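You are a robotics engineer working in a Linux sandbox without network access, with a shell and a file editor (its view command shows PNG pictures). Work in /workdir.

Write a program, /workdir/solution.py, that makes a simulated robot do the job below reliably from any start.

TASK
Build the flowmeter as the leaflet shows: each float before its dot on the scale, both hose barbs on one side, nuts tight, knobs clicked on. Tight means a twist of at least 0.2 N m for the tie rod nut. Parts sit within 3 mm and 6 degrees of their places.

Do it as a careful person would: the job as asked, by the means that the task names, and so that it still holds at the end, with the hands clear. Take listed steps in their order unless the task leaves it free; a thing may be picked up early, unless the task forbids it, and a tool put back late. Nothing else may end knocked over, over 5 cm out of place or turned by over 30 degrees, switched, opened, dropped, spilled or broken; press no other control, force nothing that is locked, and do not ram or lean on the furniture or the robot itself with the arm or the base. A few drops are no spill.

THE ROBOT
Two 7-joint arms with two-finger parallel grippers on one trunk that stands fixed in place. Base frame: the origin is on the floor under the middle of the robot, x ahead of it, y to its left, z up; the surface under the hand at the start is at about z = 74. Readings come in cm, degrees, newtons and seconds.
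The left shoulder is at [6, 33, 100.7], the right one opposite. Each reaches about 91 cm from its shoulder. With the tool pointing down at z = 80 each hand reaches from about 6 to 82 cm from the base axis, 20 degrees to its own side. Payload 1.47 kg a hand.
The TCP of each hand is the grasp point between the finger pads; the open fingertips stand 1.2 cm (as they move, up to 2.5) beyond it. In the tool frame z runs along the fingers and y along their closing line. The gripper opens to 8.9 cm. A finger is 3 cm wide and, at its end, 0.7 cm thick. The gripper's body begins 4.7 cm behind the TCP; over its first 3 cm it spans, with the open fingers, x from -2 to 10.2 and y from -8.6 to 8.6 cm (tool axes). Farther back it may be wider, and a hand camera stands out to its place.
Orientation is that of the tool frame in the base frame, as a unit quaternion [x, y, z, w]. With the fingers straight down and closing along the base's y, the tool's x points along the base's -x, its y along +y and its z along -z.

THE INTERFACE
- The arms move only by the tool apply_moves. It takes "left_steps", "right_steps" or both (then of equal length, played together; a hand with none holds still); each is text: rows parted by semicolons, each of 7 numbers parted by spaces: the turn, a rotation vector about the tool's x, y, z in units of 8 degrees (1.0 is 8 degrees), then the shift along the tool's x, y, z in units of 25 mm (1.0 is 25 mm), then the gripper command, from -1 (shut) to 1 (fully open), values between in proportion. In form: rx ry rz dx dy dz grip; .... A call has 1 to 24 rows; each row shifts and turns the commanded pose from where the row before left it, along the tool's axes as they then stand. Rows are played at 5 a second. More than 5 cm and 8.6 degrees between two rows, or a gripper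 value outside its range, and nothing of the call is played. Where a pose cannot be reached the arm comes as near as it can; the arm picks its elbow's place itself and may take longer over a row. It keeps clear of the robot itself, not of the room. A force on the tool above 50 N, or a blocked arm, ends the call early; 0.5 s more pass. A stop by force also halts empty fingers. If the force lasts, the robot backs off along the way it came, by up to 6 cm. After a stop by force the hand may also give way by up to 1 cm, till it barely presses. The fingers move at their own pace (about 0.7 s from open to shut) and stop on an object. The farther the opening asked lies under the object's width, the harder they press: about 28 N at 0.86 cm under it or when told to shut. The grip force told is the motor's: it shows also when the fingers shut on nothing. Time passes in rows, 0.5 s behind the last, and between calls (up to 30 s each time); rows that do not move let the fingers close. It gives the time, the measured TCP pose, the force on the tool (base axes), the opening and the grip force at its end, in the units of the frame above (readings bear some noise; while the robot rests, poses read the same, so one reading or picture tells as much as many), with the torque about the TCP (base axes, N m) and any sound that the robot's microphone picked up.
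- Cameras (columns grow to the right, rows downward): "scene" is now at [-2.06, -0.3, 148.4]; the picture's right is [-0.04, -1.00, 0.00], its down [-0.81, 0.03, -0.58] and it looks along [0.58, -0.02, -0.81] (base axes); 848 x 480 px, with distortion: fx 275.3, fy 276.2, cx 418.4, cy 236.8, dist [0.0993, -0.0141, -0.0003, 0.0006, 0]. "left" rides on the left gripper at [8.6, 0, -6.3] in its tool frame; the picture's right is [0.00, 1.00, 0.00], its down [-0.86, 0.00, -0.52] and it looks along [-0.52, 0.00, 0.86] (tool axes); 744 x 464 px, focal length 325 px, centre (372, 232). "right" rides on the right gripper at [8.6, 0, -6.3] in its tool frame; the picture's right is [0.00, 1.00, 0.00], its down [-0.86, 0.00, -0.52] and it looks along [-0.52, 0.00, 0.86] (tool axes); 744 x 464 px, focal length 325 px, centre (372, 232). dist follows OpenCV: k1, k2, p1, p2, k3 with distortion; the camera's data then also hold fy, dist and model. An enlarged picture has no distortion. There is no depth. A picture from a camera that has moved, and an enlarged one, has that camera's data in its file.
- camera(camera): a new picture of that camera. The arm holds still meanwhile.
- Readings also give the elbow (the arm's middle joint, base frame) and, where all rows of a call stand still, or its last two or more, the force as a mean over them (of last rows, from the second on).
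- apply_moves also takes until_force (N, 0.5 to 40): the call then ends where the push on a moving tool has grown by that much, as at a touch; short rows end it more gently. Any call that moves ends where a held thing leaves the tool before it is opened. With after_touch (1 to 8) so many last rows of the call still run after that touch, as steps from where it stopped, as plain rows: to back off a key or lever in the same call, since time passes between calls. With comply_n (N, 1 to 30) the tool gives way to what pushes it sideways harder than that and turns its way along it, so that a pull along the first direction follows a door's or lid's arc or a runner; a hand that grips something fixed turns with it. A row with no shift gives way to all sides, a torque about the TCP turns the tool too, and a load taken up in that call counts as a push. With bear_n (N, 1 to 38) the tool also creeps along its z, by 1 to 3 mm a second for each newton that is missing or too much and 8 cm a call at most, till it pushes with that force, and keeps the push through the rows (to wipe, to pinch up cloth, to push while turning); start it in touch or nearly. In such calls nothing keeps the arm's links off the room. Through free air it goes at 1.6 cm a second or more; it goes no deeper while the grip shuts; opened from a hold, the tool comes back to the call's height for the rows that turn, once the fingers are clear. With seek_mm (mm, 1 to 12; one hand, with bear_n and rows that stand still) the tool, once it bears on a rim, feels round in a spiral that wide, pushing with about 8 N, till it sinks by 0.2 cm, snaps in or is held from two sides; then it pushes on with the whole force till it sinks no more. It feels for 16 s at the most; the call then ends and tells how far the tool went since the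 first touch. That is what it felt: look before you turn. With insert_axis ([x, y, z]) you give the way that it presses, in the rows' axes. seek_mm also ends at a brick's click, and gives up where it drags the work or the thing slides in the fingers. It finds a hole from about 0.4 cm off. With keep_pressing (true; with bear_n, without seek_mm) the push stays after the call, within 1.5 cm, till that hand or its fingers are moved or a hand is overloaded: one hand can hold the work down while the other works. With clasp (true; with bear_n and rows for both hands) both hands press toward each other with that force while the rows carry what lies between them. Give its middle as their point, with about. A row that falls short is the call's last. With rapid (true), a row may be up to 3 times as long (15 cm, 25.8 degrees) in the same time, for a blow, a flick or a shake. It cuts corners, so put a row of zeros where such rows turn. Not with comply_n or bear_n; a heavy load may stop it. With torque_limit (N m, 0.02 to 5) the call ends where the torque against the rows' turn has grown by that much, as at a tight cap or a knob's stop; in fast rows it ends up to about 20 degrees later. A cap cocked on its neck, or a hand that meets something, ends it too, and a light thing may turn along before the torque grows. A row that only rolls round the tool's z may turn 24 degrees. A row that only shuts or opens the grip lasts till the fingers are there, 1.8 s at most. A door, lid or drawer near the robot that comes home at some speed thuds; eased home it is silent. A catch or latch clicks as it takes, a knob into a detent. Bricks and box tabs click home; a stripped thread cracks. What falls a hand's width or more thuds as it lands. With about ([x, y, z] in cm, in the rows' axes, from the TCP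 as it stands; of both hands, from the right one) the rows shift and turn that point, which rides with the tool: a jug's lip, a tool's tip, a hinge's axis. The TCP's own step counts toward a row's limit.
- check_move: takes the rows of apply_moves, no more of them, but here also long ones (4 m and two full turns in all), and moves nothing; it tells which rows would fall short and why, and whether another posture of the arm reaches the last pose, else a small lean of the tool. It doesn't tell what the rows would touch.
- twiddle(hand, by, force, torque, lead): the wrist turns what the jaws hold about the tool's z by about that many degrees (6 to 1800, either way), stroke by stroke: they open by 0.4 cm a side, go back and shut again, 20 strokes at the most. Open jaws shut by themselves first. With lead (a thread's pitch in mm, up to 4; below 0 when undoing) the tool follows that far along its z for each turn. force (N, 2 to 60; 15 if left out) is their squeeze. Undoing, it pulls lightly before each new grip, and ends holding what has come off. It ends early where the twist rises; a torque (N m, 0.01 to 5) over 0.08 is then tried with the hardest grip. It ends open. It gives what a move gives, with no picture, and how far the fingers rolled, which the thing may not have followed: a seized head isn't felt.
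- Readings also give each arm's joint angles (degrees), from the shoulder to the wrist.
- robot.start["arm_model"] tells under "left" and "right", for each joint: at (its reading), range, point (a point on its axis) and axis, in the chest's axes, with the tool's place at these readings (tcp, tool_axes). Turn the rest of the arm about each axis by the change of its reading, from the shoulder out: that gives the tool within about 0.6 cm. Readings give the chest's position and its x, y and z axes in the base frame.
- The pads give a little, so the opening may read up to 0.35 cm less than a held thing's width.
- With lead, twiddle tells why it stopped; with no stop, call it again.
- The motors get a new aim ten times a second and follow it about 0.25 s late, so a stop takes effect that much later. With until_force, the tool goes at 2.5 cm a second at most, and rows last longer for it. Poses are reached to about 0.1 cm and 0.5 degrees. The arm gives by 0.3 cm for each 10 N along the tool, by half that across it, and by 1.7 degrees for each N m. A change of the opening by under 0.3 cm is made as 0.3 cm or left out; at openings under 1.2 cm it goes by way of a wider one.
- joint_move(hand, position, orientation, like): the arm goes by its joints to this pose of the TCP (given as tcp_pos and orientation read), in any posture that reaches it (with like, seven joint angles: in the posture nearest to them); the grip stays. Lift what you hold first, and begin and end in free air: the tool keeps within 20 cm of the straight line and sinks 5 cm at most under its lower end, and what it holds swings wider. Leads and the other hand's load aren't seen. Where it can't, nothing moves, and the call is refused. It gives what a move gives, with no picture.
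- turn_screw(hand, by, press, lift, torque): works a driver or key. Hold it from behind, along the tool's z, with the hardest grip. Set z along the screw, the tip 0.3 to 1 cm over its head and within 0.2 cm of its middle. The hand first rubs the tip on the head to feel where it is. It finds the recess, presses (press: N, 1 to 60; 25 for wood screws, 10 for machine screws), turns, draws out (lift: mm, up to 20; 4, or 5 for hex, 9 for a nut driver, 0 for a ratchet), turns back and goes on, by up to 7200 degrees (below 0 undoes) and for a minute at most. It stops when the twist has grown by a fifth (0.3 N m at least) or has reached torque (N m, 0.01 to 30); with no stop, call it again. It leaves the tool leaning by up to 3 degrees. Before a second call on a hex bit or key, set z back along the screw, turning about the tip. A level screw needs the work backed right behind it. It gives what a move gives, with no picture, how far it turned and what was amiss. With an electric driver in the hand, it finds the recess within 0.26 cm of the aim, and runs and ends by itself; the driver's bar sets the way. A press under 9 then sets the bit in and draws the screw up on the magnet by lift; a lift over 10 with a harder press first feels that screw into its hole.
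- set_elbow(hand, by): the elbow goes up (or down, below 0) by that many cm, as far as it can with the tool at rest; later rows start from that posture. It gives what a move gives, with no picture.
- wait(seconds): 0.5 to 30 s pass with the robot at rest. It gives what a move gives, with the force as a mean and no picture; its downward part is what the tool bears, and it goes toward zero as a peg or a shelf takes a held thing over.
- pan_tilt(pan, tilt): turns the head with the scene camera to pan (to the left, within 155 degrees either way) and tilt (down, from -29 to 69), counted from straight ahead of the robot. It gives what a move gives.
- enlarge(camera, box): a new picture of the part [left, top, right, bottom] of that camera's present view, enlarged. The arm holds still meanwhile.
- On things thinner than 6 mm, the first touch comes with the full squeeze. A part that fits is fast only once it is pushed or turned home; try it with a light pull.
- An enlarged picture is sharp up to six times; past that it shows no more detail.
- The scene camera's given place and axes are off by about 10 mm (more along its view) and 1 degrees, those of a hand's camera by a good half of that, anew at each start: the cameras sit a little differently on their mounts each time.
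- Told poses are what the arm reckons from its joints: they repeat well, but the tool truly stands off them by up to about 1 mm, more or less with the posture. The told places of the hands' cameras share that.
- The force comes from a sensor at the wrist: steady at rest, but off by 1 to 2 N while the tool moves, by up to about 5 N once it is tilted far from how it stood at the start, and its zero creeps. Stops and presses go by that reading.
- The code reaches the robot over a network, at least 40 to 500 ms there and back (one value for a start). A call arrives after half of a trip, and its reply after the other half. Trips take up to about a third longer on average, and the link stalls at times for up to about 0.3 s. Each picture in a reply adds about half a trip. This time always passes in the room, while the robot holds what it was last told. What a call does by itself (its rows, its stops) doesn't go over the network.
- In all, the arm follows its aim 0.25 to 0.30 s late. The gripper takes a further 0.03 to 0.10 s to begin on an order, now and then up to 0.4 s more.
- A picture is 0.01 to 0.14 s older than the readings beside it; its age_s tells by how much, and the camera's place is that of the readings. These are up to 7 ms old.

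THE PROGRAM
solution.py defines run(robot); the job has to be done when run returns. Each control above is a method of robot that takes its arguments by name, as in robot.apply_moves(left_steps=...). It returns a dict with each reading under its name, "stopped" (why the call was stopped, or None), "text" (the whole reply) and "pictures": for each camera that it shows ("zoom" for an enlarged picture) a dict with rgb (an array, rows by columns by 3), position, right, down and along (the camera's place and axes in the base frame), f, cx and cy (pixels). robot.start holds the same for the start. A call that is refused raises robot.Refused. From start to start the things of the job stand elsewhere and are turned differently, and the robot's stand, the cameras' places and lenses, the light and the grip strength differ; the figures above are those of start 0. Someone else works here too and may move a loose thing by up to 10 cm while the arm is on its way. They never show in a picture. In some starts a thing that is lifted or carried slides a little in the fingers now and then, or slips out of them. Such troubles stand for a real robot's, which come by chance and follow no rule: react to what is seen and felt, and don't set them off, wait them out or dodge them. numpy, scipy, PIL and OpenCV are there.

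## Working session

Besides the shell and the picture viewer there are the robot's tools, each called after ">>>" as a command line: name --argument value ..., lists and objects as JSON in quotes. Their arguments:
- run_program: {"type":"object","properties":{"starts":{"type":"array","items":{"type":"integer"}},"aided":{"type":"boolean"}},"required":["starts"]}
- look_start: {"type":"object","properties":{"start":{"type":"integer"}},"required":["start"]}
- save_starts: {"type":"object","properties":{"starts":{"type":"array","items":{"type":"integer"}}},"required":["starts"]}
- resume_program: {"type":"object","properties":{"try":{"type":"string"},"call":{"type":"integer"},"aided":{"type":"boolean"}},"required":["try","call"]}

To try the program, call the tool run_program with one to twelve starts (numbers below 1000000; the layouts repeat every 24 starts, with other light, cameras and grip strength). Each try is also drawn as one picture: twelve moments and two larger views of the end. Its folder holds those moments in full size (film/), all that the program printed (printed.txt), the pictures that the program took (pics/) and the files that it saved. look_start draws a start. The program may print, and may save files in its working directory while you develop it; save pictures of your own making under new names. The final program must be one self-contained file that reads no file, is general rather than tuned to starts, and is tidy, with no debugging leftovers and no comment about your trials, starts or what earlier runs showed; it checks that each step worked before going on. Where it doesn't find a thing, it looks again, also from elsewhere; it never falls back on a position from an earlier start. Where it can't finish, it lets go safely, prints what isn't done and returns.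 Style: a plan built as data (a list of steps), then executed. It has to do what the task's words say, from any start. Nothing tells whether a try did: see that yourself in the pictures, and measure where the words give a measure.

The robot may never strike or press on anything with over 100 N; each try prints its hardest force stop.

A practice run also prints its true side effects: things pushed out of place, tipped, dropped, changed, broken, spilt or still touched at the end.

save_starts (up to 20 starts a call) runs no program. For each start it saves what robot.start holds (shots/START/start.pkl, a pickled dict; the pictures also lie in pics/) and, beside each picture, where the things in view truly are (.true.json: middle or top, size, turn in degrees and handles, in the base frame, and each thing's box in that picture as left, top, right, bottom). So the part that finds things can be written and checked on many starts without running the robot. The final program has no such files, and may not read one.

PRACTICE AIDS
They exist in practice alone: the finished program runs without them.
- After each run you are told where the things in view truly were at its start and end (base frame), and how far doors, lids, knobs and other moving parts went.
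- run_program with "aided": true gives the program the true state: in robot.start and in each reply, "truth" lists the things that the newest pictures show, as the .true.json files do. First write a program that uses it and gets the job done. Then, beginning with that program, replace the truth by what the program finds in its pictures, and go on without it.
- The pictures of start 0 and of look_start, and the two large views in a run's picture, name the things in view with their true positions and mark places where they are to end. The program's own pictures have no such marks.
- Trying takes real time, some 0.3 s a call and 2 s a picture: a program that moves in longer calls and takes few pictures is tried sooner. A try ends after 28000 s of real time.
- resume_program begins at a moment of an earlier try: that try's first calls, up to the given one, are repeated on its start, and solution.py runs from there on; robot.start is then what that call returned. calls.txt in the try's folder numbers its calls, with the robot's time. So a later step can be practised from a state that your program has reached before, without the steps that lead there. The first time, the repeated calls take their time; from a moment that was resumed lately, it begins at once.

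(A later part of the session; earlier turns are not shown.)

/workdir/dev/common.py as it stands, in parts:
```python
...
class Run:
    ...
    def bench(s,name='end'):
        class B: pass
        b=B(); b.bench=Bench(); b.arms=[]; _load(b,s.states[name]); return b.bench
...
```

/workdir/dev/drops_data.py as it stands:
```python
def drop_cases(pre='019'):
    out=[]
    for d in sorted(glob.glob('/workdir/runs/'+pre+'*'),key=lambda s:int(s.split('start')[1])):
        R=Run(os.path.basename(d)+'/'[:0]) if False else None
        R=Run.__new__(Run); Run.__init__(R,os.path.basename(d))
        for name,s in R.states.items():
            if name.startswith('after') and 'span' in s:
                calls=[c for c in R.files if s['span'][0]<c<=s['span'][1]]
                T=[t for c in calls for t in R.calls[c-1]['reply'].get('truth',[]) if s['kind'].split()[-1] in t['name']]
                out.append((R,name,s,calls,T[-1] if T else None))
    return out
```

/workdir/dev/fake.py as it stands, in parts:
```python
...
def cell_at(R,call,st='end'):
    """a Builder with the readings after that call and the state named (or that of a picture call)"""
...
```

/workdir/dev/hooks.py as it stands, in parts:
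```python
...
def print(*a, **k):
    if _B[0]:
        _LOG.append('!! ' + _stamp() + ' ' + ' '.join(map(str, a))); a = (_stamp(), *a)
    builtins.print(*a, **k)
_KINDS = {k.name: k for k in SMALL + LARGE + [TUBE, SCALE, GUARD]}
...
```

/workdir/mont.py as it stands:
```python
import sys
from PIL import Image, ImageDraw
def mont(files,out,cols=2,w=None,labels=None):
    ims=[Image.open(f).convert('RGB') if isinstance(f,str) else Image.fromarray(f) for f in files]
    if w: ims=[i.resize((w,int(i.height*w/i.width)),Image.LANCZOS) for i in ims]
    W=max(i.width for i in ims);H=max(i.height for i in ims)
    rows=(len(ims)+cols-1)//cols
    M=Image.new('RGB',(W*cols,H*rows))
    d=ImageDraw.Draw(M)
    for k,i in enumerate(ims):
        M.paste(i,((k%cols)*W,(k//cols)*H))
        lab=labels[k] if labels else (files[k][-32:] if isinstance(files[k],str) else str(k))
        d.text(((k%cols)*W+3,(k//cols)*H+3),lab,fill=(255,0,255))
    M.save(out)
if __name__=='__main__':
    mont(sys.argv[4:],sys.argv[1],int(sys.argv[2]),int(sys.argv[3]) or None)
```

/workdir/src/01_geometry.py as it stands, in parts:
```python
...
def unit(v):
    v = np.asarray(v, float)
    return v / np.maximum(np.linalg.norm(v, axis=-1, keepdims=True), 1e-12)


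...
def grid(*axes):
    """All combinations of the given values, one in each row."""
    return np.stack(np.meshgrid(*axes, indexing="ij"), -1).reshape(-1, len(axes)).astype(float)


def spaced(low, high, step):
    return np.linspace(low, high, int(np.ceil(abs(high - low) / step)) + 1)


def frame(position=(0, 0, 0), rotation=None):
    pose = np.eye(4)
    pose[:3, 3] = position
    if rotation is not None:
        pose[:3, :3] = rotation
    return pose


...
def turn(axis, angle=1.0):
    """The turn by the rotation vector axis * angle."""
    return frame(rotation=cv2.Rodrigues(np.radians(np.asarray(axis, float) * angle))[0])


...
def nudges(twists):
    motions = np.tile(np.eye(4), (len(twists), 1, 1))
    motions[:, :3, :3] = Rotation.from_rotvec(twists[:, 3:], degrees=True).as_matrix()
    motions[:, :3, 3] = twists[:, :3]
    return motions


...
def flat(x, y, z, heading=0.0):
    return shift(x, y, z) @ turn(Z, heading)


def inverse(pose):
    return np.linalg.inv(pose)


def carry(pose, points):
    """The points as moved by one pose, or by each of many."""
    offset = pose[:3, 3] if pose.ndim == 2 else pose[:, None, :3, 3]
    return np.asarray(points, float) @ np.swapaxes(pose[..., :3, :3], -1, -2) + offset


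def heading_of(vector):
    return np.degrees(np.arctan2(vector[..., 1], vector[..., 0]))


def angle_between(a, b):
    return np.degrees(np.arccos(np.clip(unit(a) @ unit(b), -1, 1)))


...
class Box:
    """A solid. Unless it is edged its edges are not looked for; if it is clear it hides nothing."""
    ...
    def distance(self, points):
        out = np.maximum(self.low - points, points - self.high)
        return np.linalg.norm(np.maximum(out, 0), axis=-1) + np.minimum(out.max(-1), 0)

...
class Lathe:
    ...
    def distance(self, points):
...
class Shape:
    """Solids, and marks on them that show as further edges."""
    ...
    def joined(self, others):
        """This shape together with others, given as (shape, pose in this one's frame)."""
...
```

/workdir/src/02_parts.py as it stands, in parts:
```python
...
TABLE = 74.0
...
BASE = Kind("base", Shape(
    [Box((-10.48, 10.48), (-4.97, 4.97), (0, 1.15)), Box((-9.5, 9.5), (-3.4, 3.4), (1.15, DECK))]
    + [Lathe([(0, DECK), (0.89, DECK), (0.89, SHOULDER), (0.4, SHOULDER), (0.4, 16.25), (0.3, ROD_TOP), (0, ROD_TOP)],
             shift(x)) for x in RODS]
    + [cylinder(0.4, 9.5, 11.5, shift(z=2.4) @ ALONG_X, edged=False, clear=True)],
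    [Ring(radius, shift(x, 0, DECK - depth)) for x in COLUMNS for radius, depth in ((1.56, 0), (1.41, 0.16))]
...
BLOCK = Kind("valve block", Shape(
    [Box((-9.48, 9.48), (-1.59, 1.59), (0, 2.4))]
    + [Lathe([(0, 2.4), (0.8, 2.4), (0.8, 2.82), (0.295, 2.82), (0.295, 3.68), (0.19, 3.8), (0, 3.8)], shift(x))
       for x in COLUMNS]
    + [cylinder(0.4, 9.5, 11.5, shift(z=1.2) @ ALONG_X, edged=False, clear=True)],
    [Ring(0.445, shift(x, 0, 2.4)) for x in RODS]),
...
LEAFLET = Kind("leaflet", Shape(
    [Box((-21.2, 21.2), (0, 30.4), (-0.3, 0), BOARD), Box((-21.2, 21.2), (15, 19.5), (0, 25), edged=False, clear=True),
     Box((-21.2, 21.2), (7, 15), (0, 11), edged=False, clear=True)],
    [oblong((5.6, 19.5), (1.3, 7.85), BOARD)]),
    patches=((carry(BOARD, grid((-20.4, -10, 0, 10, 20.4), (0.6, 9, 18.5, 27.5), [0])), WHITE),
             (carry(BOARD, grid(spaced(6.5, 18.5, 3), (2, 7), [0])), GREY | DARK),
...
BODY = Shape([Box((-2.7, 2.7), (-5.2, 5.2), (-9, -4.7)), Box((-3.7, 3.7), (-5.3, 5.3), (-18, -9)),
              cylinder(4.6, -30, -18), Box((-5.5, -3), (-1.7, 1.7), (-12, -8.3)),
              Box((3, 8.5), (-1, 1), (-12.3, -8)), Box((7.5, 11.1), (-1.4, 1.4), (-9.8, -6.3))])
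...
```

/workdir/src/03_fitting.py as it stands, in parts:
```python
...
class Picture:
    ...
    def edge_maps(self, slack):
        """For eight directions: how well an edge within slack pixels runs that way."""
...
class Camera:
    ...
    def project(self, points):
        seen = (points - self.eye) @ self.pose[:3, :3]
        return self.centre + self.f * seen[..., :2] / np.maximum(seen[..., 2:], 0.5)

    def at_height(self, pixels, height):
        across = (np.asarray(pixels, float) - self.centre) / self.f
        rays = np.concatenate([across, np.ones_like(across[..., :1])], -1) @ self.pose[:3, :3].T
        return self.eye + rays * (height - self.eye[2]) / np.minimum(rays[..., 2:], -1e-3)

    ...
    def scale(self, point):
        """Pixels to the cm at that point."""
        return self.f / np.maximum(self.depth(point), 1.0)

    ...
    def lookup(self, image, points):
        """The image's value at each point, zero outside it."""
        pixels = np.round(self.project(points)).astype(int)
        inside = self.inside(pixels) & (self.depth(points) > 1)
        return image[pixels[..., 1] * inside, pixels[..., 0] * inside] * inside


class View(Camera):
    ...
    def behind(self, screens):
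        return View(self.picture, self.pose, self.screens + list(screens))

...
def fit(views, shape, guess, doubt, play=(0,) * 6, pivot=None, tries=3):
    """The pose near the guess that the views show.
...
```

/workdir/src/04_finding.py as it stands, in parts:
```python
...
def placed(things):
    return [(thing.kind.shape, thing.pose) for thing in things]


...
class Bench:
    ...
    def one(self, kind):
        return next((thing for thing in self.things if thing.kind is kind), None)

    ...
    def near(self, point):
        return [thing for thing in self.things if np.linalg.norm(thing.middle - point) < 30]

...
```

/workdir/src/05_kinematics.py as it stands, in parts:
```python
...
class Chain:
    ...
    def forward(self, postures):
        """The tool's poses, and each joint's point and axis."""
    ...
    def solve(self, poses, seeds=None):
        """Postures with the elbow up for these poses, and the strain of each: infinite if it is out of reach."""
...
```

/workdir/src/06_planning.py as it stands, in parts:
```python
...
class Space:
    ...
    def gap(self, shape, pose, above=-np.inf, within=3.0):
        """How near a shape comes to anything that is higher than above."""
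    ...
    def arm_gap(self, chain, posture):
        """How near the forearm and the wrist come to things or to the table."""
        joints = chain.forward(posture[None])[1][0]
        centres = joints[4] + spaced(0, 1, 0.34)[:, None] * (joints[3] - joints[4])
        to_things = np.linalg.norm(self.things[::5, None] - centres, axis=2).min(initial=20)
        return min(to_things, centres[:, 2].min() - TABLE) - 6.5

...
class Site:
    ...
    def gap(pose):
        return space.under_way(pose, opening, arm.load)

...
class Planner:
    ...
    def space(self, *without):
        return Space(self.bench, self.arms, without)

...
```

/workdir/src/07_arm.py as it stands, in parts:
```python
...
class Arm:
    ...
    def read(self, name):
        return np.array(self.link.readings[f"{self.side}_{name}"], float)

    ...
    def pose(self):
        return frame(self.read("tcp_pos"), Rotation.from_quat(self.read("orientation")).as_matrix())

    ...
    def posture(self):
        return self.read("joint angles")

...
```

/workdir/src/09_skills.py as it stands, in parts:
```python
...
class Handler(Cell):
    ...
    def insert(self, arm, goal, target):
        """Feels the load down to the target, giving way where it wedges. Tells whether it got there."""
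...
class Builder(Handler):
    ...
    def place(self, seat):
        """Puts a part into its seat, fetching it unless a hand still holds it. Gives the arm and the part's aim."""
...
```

View /workdir/tmp/p.png

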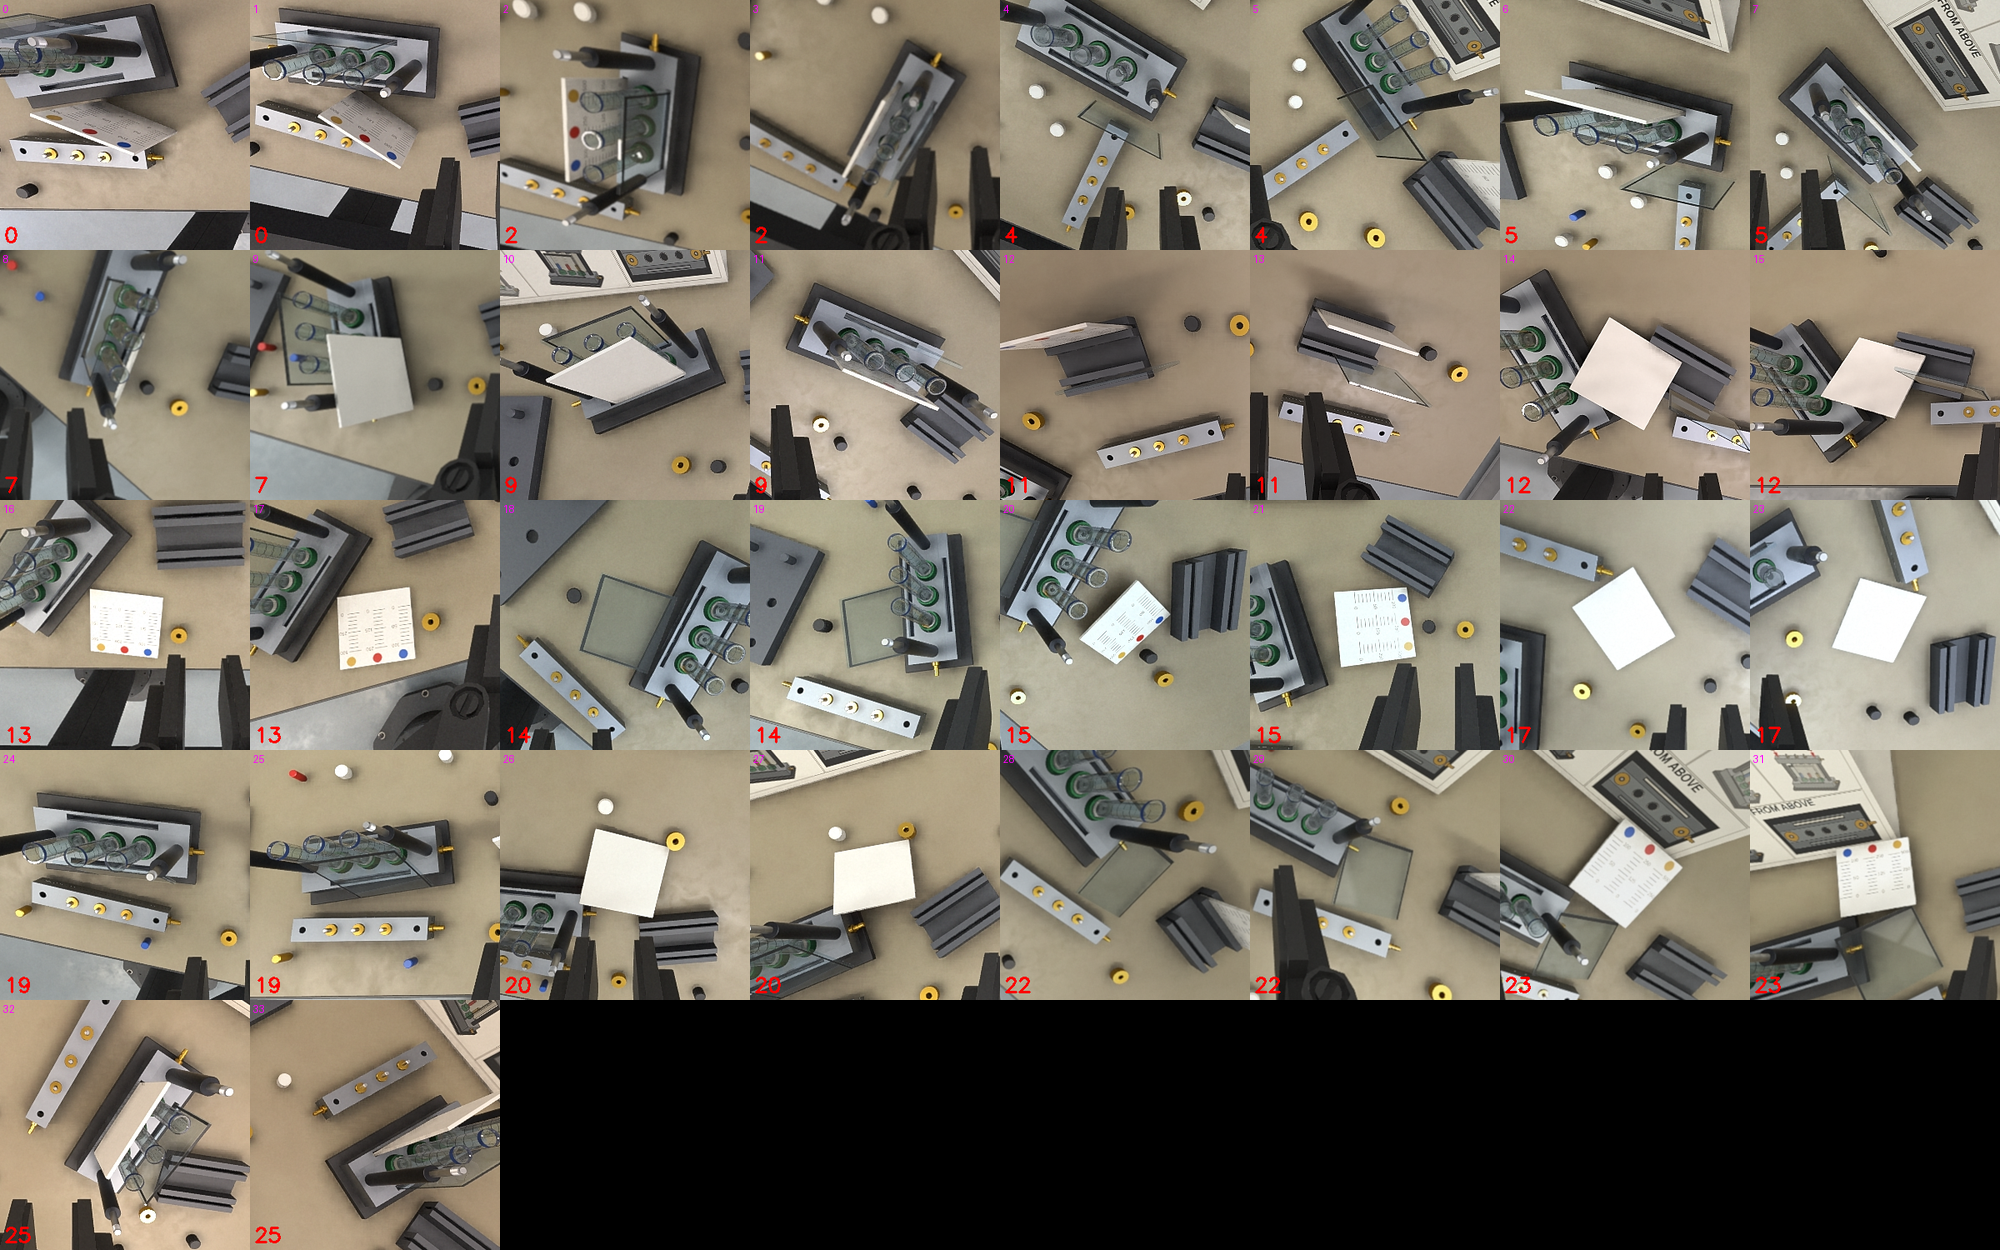

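View /workdir/tmp/b.png

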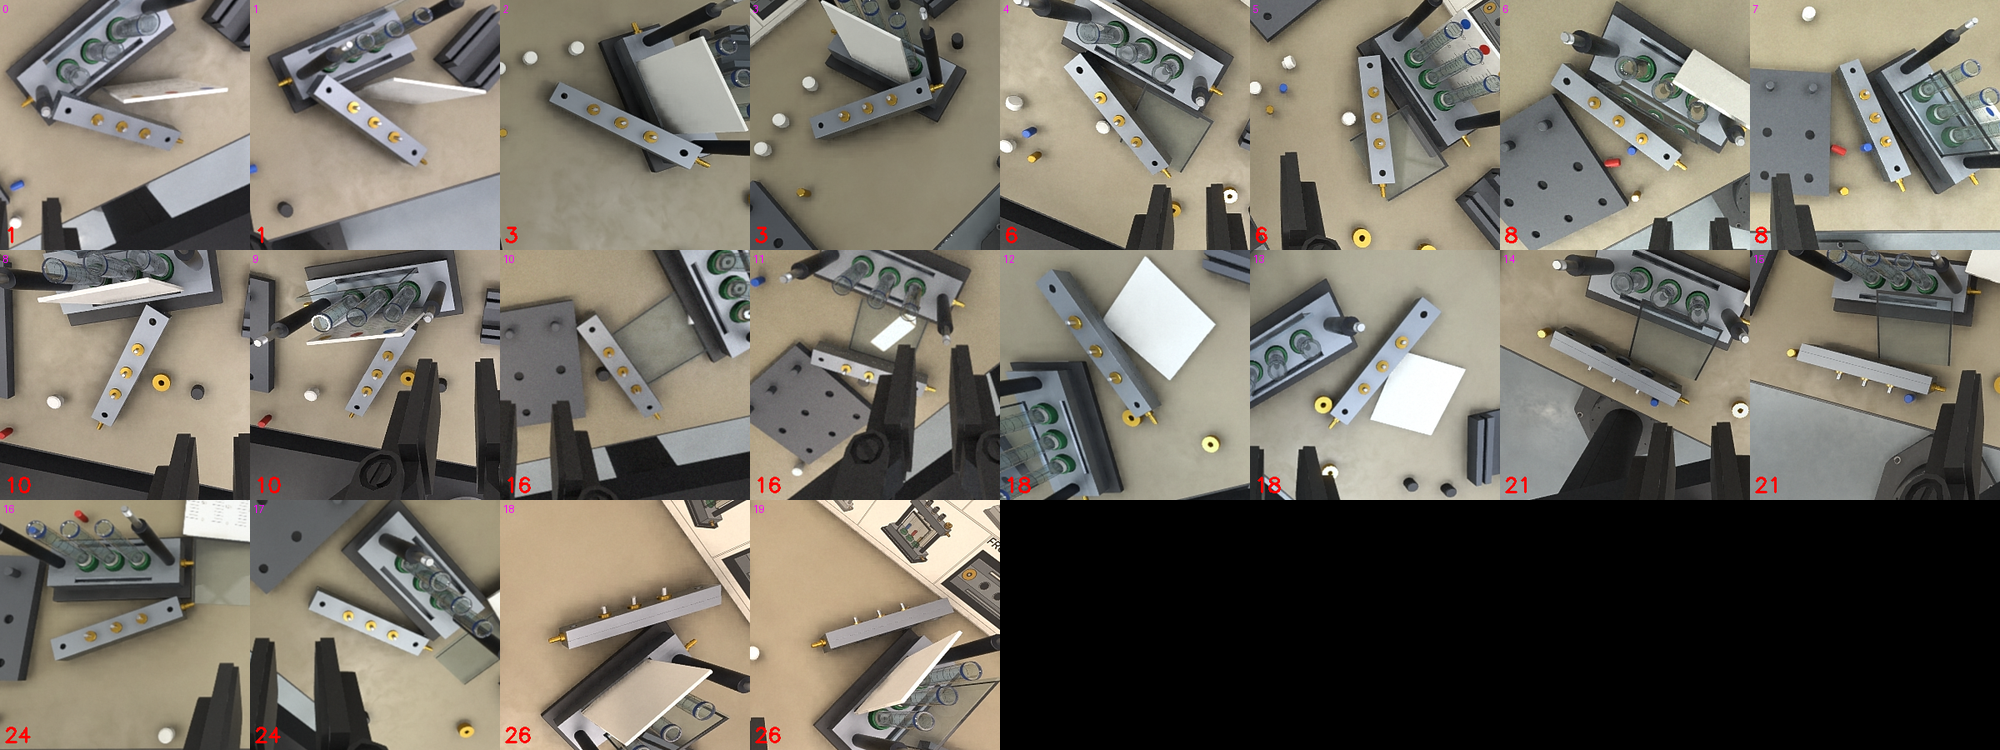

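```bash
cd /workdir && cat > dev/t12.py <<'E'
exec(open('/workdir/dev/fake.py').read())
for r,c,st in(('019_start106',177,175),('018_start58',282,280)):
    R=Run(r); b=cell_at(R,c,st); arm=b.arms[1]
    print(R.calls[c-1]['reply']['text'][-900:])
    print('aim',R.calls[c-1]['aims'][1][:3,3],'pose',arm.pose[:3,3],arm.posture)
    J=arm.chain.forward(arm.posture[None])[1][0]; print(J)
    sp=b.planner.space(b.bench.one(BLOCK)); print(sp.arm_gap(arm.chain,arm.posture), sp.gap(BODY,arm.pose,within=10), arm.chain.solve(arm.pose)[0])
    base=b.bench.one(BASE); tips=carry(base.pose,[(8,0,16.5),(-8,0,16.5)]); print(tips, carry(inverse(arm.pose),tips))
    pts=carry(inverse(arm.pose),sp.things); d=BODY.distance(pts); print(pts[np.argmin(d)],d.min(), carry(inverse(arm.pose),J[3:]))
E
python dev/t12.py; ls runs/019_start106/film
```

```text
time_s: 375.2
left_tcp_pos: [23.02, 71.37, 106.28]
left_orientation: [0.838, 0.546, -0.001, -0.001]
left_force: [0.1, 0.1, 0.2]
left_moment: [-0.02, 0.0, 0.0]
left_width: 1.48
left_gripper_force: 0.0
left_joint angles: [-31.3, -13.7, -30.5, 113.4, -7.3, 78.5, 6.5]
left_elbow: [2.39, 33.99, 130.2]
right_tcp_pos: [73.54, 2.59, 78.12]
right_orientation: [0.659, 0.679, 0.233, -0.224]
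right_force: [0.9, -1.2, 1.6]
right_moment: [0.01, 0.05, 0.09]
right_width: 4.39
right_gripper_force: 0.0
right_joint angles: [5.2, 73.0, 32.8, 48.7, 6.8, 51.7, -82.3]
right_elbow: [34.91, -27.5, 105.11]
right joints allow a turn about the tool's z of: [270.0, -100.0]
the right forearm leant on something, up to 20 N
chest position: [-0.06, 0.0, 100.69]
chest axes: [[1.0, 0.0, 0.0006], [0.0, 1.0, -0.0001], [-0.0006, 0.0001, 1.0]]
head pan, tilt: [-14.0, 50.0]
aim [73.093  2.613 77.102] pose [73.54  2.59 78.12] [  5.2  73.   32.8  48.7   6.8  51.7 -82.3]
[[  5.99  -33.01  100.69 ]
 [  5.99  -33.01  100.69 ]
 [ 33.888 -30.469 109.257]
 [ 34.923 -27.52  105.036]
 [ 66.025 -13.475  96.778]
 [ 66.025 -13.475  96.778]
 [ 73.546  -6.567  89.874]]
1.911647106252186 5.649748013700147 [[ 15.01   69.462   9.715  47.772  32.946  55.217 -91.539]]
[[ 51.766  -7.96   90.531]
 [ 63.545 -18.789  90.56 ]] [[ -0.081 -21.739 -16.335]
 [ -8.989 -10.211 -22.949]]
[-2.723 -4.714  0.95 ] 5.649748013700141 [[ -6.159 -38.71  -39.824]
 [ -1.063  -7.48  -24.609]
 [ -1.063  -7.48  -24.609]
 [ -0.054   0.048 -14.9  ]]
time_s: 593.1
left_tcp_pos: [17.85, 73.35, 105.8]
left_orientation: [0.8, 0.6, -0.001, 0.0]
left_force: [0.0, 0.0, -0.3]
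left_moment: [-0.01, 0.0, 0.02]
left_width: 2.83
left_gripper_force: 0.0
left_joint angles: [-40.4, -13.2, -29.5, 113.9, -6.6, 77.9, 6.0]
left_elbow: [2.59, 33.5, 130.31]
right_tcp_pos: [73.45, 2.52, 77.95]
right_orientation: [0.662, 0.678, 0.23, -0.223]
right_force: [-0.4, 0.2, -0.2]
right_moment: [-0.03, -0.03, -0.03]
right_width: 4.41
right_gripper_force: 0.0
right_joint angles: [4.1, 73.4, 35.3, 49.2, 3.4, 51.4, -80.7]
right_elbow: [35.01, -27.89, 105.0]
right joints allow a turn about the tool's z of: [270.0, -100.0]
the right forearm leant on something, up to 18 N
chest position: [-0.05, -0.0, 100.69]
chest axes: [[1.0, 0.0, 0.0005], [0.0, 1.0, -0.0001], [-0.0005, 0.0001, 1.0]]
head pan, tilt: [-6.1, 48.9]
aim [73.026  2.639 77.104] pose [73.45  2.52 77.95] [  4.1  73.4  35.3  49.2   3.4  51.4 -80.7]
[[  6.013 -33.008 100.69 ]
 [  6.013 -33.008 100.69 ]
 [ 34.014 -30.989 109.055]
 [ 35.021 -27.874 104.952]
 [ 66.002 -13.556  96.704]
 [ 66.002 -13.556  96.704]
 [ 73.486  -6.546  89.881]]
1.8312991660621414 5.667515682841277 [[ 15.034  69.253   9.667  48.278  32.685  54.979 -91.096]]
[[ 51.757  -7.892  90.418]
 [ 63.613 -18.636  90.372]] [[ -0.178 -21.669 -16.274]
 [ -9.035 -10.014 -22.732]]
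[ 0.852 -7.259  0.58 ] 5.667515682841276 [[ -6.828 -38.523 -39.987]
 [ -1.216  -7.428 -24.678]
 [ -1.216  -7.428 -24.678]
 [  0.031   0.069 -14.985]]
00_0s.png
01_24s.png
02_50s.png
03_75s.png
04_97s.png
05_122s.png
06_155s.png
07_182s.png
08_219s.png
09_263s.png
10_330s.png
11_375s.png
```

```bash
cd /workdir && cat >> dev/t12.py <<'E'
    _,J,A=arm.chain.forward(arm.posture[None]); J,A=J[0],A[0]; z=unit(J[4]-J[3]); y=A[5]; x=np.cross(y,z); F=frame(J[4],np.column_stack([x,y,z])); print('link5',carry(inverse(F),tips),A[4]@z)
E
python dev/t12.py | grep -A1 link5; python - <<'E'
import sys; sys.path.insert(0,'/workdir')
from mont import mont
import cv2
a=cv2.imread('/workdir/runs/019_start106/film/11_375s.png')[...,::-1]; print(a.shape)
b=cv2.imread('/workdir/runs/019_start106/film/10_330s.png')[...,::-1]
mont([a.copy(),b.copy()],'/workdir/tmp/a.png',2,950)
E
```

```text
link5 [[13.532  3.097 -9.036]
 [ 3.126 -7.425 -2.666]] 0.9753481379794884
--
link5 [[13.617  3.462 -8.827]
 [ 3.419 -7.259 -2.597]] 0.9753267153687745
(400, 640, 3)
```

View /workdir/tmp/a.png

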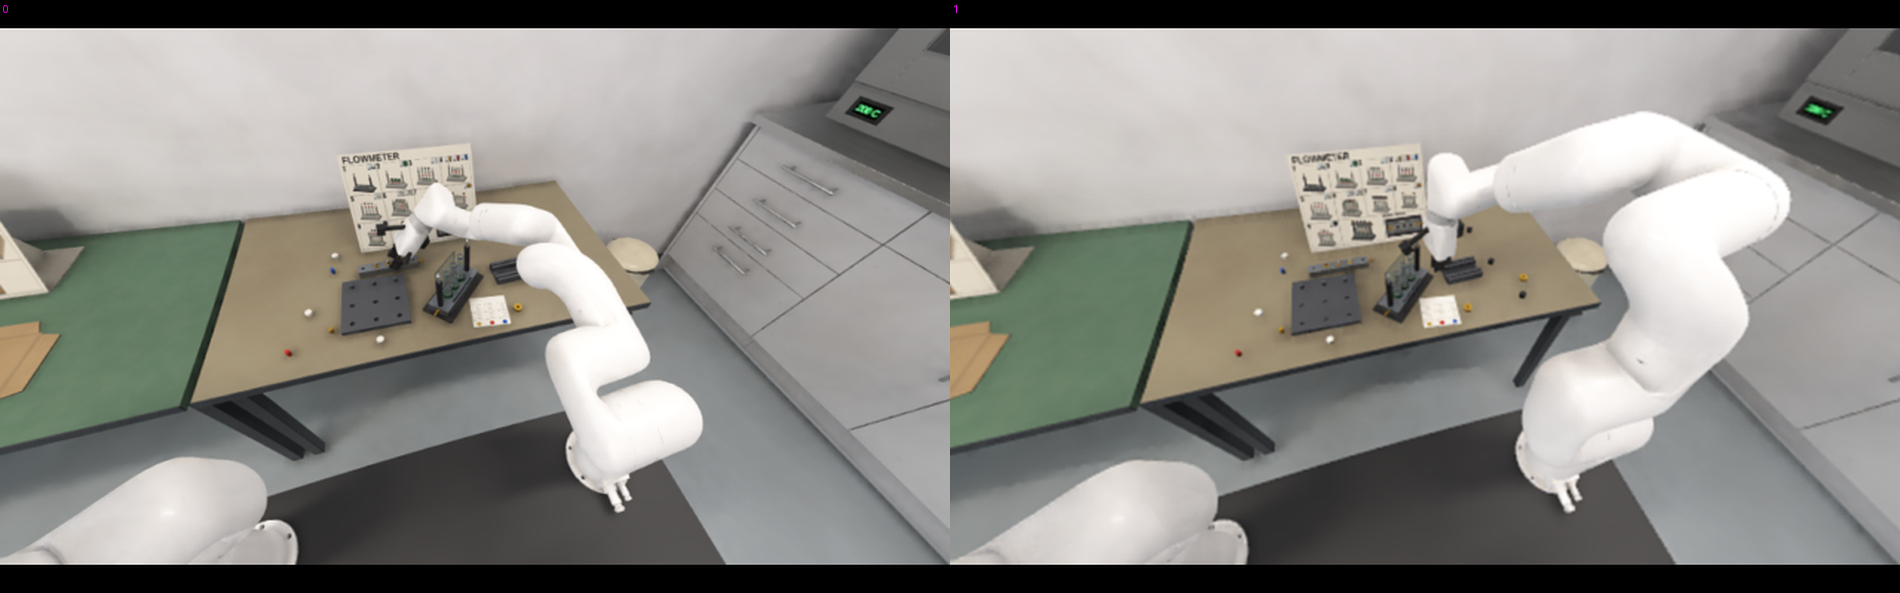

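```bash
cd /workdir && cat > dev/new04.py <<'E'
def straight_edges(view, near):
    """The straight edges that a view shows around a point, each as the two rays to its ends."""
    grey = cv2.cvtColor(view.picture.rgb, cv2.COLOR_RGB2GRAY)
    lines = cv2.createLineSegmentDetector(quant=1.0).detect(grey)[0]
    ends = np.zeros((0, 2, 2)) if lines is None else lines.reshape(-1, 2, 2)
    middles = view.at_height(ends.mean(1), TABLE + 4)
    long = np.linalg.norm(ends[:, 0] - ends[:, 1], axis=1) > 2.2 * view.scale(middles)
    keep = long & (np.linalg.norm((middles - near)[:, :2], axis=1) < 28) & (view.lookup(view.colours, middles) > 0)
    return view.at_height(ends[keep], TABLE) - view.eye


def edges_in_space(views, near):
    """Straight edges in space, each as its two ends, that two of the views agree on."""
    found = []
    for (one, rays), (other, others) in combinations([(view, straight_edges(view, near)) for view in views], 2):
        planes, planes_too = (unit(np.cross(r[:, 0], r[:, 1])) for r in (rays, others))
        a, b = np.nonzero(np.abs(planes @ planes_too.T) < 0.99)
        ends = np.stack([eye + r * ((n @ (far - eye))[:, None] / np.einsum("nij,nj->ni", r, n))[..., None]
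                         for eye, far, r, n in ((one.eye, other.eye, rays[a], planes_too[b]),
                                                (other.eye, one.eye, others[b], planes[a]))], axis=1)
        way = unit(ends[:, 0, 1] - ends[:, 0, 0])
        marks = np.sort(np.einsum("nkij,nj->nki", ends - ends[:, :1, :1], way), axis=2)
        shared = np.column_stack([marks[..., 0].max(1), marks[..., 1].min(1)])
        keep = (shared[:, 1] - shared[:, 0] > 2.2) & (np.abs(ends[..., 2] - TABLE - 8).max((1, 2)) < 8.6)
        found.append((ends[:, 0, :1] + shared[..., None] * way[:, None])[keep])
    return np.concatenate(found)


def line_scores(views, ends):
    """How well the views show each of these straight edges."""
    points = ends[..., :1, :] + spaced(0.05, 0.95, 0.13)[:, None] * np.diff(ends, axis=-2)
    scores = 0
    for view in views:
        pixels = view.project(points)
        way = np.round(heading_of(pixels[..., -1:, :] - pixels[..., :1, :]) / 22.5 + 4).astype(int) % 8
        pixels = np.round(pixels).astype(int)
        inside = view.inside(pixels)
        scores += (view.picture.edge_maps(2)[way, pixels[..., 1] * inside, pixels[..., 0] * inside] * inside).mean(
            -1, dtype=float)
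    return scores / len(views)


def variants(kind, pose):
    """The poses that put the box of a plate or block in much the same place."""
    box = kind.shape.solids[0]
    middle, size = (box.low + box.high) / 2, box.high - box.low
    return [pose @ frame(middle, rotation) @ frame(-middle) for rotation in Rotation.create_group("O").as_matrix()
            if np.abs(np.abs(rotation) @ size - size).max() < 1]


def tumbled_poses(views, kind, near, known):
    """Poses near a point in which a plate or block has one edge on a straight edge of the views, the likeliest first."""
    def clearance(points):
        return np.minimum(known.distance(points), points[..., 2] - TABLE)

    box, edges = kind.shape.solids[0], edges_in_space(views, near)
    corners = grid(*zip(box.low, box.high))
    outline = np.array([corners[[a, a | bit]] for a in range(8) for bit in (1, 2, 4) if not a & bit])
    outline = outline[np.linalg.norm(outline[:, 0] - outline[:, 1], axis=1) > 1]
    edges = edges[known.distance(edges).max(1) > 0.6]
    lengths = np.linalg.norm(edges[:, 0] - edges[:, 1], axis=1)
    found = []
    for index in np.argsort(-line_scores(views, edges) ** 3 * lengths)[:60]:
        way, spare = edges[index, 1] - edges[index, 0], abs(box.high[0] - lengths[index] / 2) + 0.3
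        along = flat(*edges[index].mean(0), heading_of(way)) @ turn(Y, angle_between(way, Z) - 90)
        poses = along @ nudges(grid(spaced(-spare, spare, 0.4), [0], [0], range(-180, 180, 4), [0], [0]))
        poses = np.concatenate([poses @ turn(Z, flip) @ frame(-box.low * (0, 1, 1)) for flip in (0, 180)])
        poses = poses[(carry(poses, corners)[..., 2].min(1) > TABLE - 0.7) & (carry(poses, corners)[..., 2].min(1) < TABLE + 4.5)]
        if len(poses):
            scores = line_scores(views, carry(poses, outline.reshape(-1, 3)).reshape(len(poses), -1, 2, 3)).mean(1)
            found.append((scores.max(), poses[np.argmax(scores)]))
    poses = []
    for _, pose in sorted(found, key=lambda entry: -entry[0]):
        if clearance(carry(pose, kind.shape.cloud)).min() > -1 and all(
                np.linalg.norm(carry(pose, kind.shape.middle) - carry(other, kind.shape.middle)) > 0.8 for other in poses):
            poses.append(pose)
    return poses
E
cat > dev/t13.py <<'E'
exec(open('/workdir/dev/fake.py').read()); exec(open('/workdir/dev/drops_data.py').read())
from itertools import combinations
exec(open('/workdir/dev/new04.py').read())
C=drop_cases(); ims=[]; NV=int(sys.argv[1]); sel=list(map(int,sys.argv[2:]))
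for k,(R,name,s,calls,T) in enumerate(C):
    if sel and k not in sel: continue
    B=R.bench(name); kind=_KINDS[s['kind']]; t0=time.time()
    V=[R.view(c) for c in calls[:NV]]; near=s['near']
    things=[t for t in B.near(near*(1,1,0)+TABLE*Z) ]
    known=Shape(B.one(BASE).kind.shape.solids[:0]+[Box((0,1),(0,1),(0,1))]).joined(placed(things))
    V=[v.behind(placed([B.one(LEAFLET)])) for v in V]
    P=tumbled_poses(V,kind,near,known); t1=time.time()
    V2=[v.behind(placed(things)) for v in V]
    F=[fit(V2,kind.shape,p,(0.3,0.3,0.3,3,2,2),tries=1) for p in P[:6]]
    c=np.array(T['centre']); mid=lambda p:carry(p,kind.shape.middle)
    print(k,s['kind'],T['tilt'],len(P),'%.1f %.1f s'%(t1-t0,time.time()-t1),' '.join('%.1f:%.2f/%d'%(np.linalg.norm(mid(f.pose)-c),f.support,f.tested) for f in F),flush=True)
E
python dev/t13.py 3
```

```text
0 scale plate 0 39 1.4 0.6 s 0.2:0.87/347 17.3:0.42/196 17.4:0.58/172 15.2:0.40/347 16.9:0.43/201 17.5:0.65/259
1 valve block 14 25 5.1 1.9 s 2.5:0.81/348 1.5:0.82/347 7.6:0.38/400 23.5:0.39/199 15.7:0.26/519 10.7:0.47/302
2 scale plate 0 37 1.2 1.0 s 0.5:0.65/285 5.7:0.47/304 4.1:0.42/302 19.0:0.45/268 13.4:0.40/276 12.4:0.46/252
3 valve block 16 16 4.1 1.9 s 1.9:0.51/854 1.9:0.55/313 22.6:0.46/276 22.1:0.18/742 4.7:0.25/413 25.5:0.39/582
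4 tube guard 0 27 1.6 0.9 s 10.7:0.45/351 12.3:0.61/349 7.6:0.54/518 0.5:0.63/450 10.4:0.55/516 24.5:0.51/358
5 scale plate 0 26 1.7 1.0 s 11.5:0.63/339 0.4:0.75/287 2.2:0.47/264 1.6:0.58/254 1.5:0.50/331 3.1:0.41/254
6 valve block 8 27 4.8 1.8 s 2.4:0.63/295 1.8:0.63/286 6.0:0.36/748 9.1:0.52/283 2.3:0.43/501 5.4:0.39/828
7 scale plate 22 32 1.3 0.7 s 14.1:0.44/317 13.5:0.45/320 16.0:0.33/346 15.9:0.39/382 11.9:0.40/331 8.2:0.43/301
8 valve block 0 32 4.0 1.7 s 2.4:0.51/318 5.8:0.46/434 4.3:0.49/461 3.1:0.50/521 4.2:0.47/461 5.9:0.49/497
9 scale plate 9 34 1.5 1.0 s 0.1:0.84/282 0.8:0.60/343 5.9:0.72/271 2.3:0.44/312 7.4:0.51/303 4.6:0.63/348
10 valve block 5 26 3.1 2.1 s 2.4:0.78/314 18.1:0.33/676 1.4:0.70/313 15.6:0.56/563 20.7:0.32/490 14.8:0.64/280
11 tube guard 0 32 1.5 0.6 s 7.2:0.66/273 22.8:0.57/307 0.2:0.75/394 22.5:0.60/374 6.0:0.56/360 20.2:0.49/417
12 scale plate 72 36 1.6 0.8 s 0.1:0.91/312 0.5:0.70/315 12.0:0.81/309 15.1:0.48/323 18.9:0.48/220 11.0:0.62/314
13 scale plate 90 30 1.6 0.8 s 0.1:0.87/302 17.6:0.65/304 17.8:0.67/304 9.0:0.52/328 10.3:0.41/309 9.3:0.40/315
14 tube guard 97 31 1.7 1.0 s 0.4:0.72/341 0.8:0.73/329 0.2:0.68/403 1.5:0.50/432 15.8:0.50/462 7.7:0.51/287
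15 scale plate 105 30 1.3 1.0 s 0.0:0.88/283 23.9:0.71/234 23.4:0.60/208 13.6:0.47/223 27.4:0.51/276 10.4:0.25/233
16 valve block 9 24 4.8 1.7 s 2.1:0.62/827 1.2:0.63/303 2.7:0.44/809 6.5:0.34/807 8.5:0.27/907 28.4:0.30/270
17 scale plate 90 34 1.3 0.8 s 0.6:0.77/280 0.8:0.52/287 17.0:0.40/265 22.1:0.44/295 17.6:0.41/265 23.7:0.34/225
18 valve block 8 27 4.7 2.0 s 12.8:0.43/736 11.4:0.32/763 26.1:0.31/639 12.2:0.33/315 14.5:0.17/749 10.8:0.14/552
19 tube guard 21 28 1.5 0.9 s 22.1:0.79/262 5.3:0.49/439 22.4:0.46/374 22.2:0.71/293 4.8:0.43/492 2.5:0.51/368
20 scale plate 75 33 1.5 1.1 s 0.2:0.82/301 0.2:0.78/301 15.5:0.46/293 14.5:0.43/287 15.8:0.53/273 14.2:0.55/298
21 valve block 90 34 4.0 2.1 s 2.2:0.84/564 1.4:0.66/817 4.3:0.39/786 24.1:0.30/922 13.5:0.61/312 13.8:0.46/329
22 tube guard 86 32 1.7 1.2 s 1.1:0.65/424 0.8:0.62/403 9.9:0.32/270 14.9:0.41/143 0.4:0.57/355 16.7:0.43/288
23 scale plate 90 25 1.6 1.0 s 0.2:0.70/320 12.4:0.62/285 1.7:0.46/249 1.5:0.50/275 2.4:0.44/277 6.9:0.35/333
24 valve block 0 30 4.6 2.4 s 1.2:0.72/314 8.3:0.63/403 8.7:0.48/380 9.1:0.50/298 2.8:0.39/365 16.5:0.43/230
25 scale plate 8 29 1.3 0.9 s 0.2:0.83/278 1.0:0.63/302 11.9:0.39/349 19.1:0.25/192 18.1:0.24/207 18.5:0.26/171
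26 valve block 90 25 5.0 2.0 s 2.0:0.71/575 24.1:0.42/605 24.4:0.38/472 3.9:0.39/884 4.2:0.44/508 24.4:0.39/523
```

```bash
cd /workdir; ls; ls src dev; wc -l src/*; cat build.py
```

```text
build.py
dev
mont.py
old
pics
runs
shots
solution.py
src
start0
tmp
dev:
a1.py
a2.py
a3.py
an2.py
arm.py
col.py
common.py
drops.py
drops_data.py
e1.py
e2.py
e3.py
e4.py
e5.py
e6.py
e7.py
ed.py
exp1.py
exp2.py
exp3.py
fake.py
fing.py
fing2.py
fing3.py
fing4.py
geo1.py
geo2.py
geo3.py
geo4.py
geo5.py
geo6.py
geo7.py
geo8.py
hooks.py
k1.py
leaf.py
leaf2.py
lib.py
lint.py
mkbench.py
new04.py
show.py
stats.py
t1.py
t10.py
t11.py
t12.py
t13.py
t2.py
t3.py
t4.py
t5.py
t6.py
t7.py
t8.py
t9.py
tri.py

src:
01_geometry.py
02_parts.py
03_fitting.py
04_finding.py
05_kinematics.py
06_planning.py
07_arm.py
08_cell.py
09_skills.py
10_plan.py
   272 src/01_geometry.py
   177 src/02_parts.py
   266 src/03_fitting.py
   373 src/04_finding.py
    69 src/05_kinematics.py
   502 src/06_planning.py
   165 src/07_arm.py
   198 src/08_cell.py
   446 src/09_skills.py
    63 src/10_plan.py
  2531 total
"""build.py [final] [first=STEP] [last=STEP] [skip=a,b] [from=RUNDIR]"""
import glob,sys,pickle,base64,zlib,re
o=dict(a.split('=') if '=' in a else (a,1) for a in sys.argv[1:])
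s=''.join(open(f).read() for f in sorted(glob.glob('/workdir/src/[0-9]*.py')))
if 'final' in o:
    s=s.replace("    steps = begin(builder, PLAN)  # DEV\n","").replace("for step in steps:","for step in PLAN:").replace("enumerate(steps)","enumerate(PLAN)")
    s=''.join(l for l in s.splitlines(True) if not l.rstrip().endswith('# DEV'))
else:
    res=None
    if 'from' in o:
        d=pickle.load(open(glob.glob('/workdir/runs/'+o['from']+'*/rec.pkl')[0],'rb'))['states'][o['first']]; res=base64.b64encode(zlib.compress(pickle.dumps(d))).decode(); print('resume at call',d['calls'])
    s+=open('/workdir/dev/hooks.py').read()+'RESUME, FIRST, LAST, SKIP = %r, %r, %r, %r\n'%(res,o.get('first'),o.get('last'),[k for k in o.get('skip','').split(',') if k])
if 'with' in o:
    s+=''.join(open('/workdir/dev/%s.py'%k).read() for k in o['with'].split(','))
open('/workdir/solution.py','w').write(s); compile(s,'s','exec'); print(len(s.splitlines()),'lines')
```

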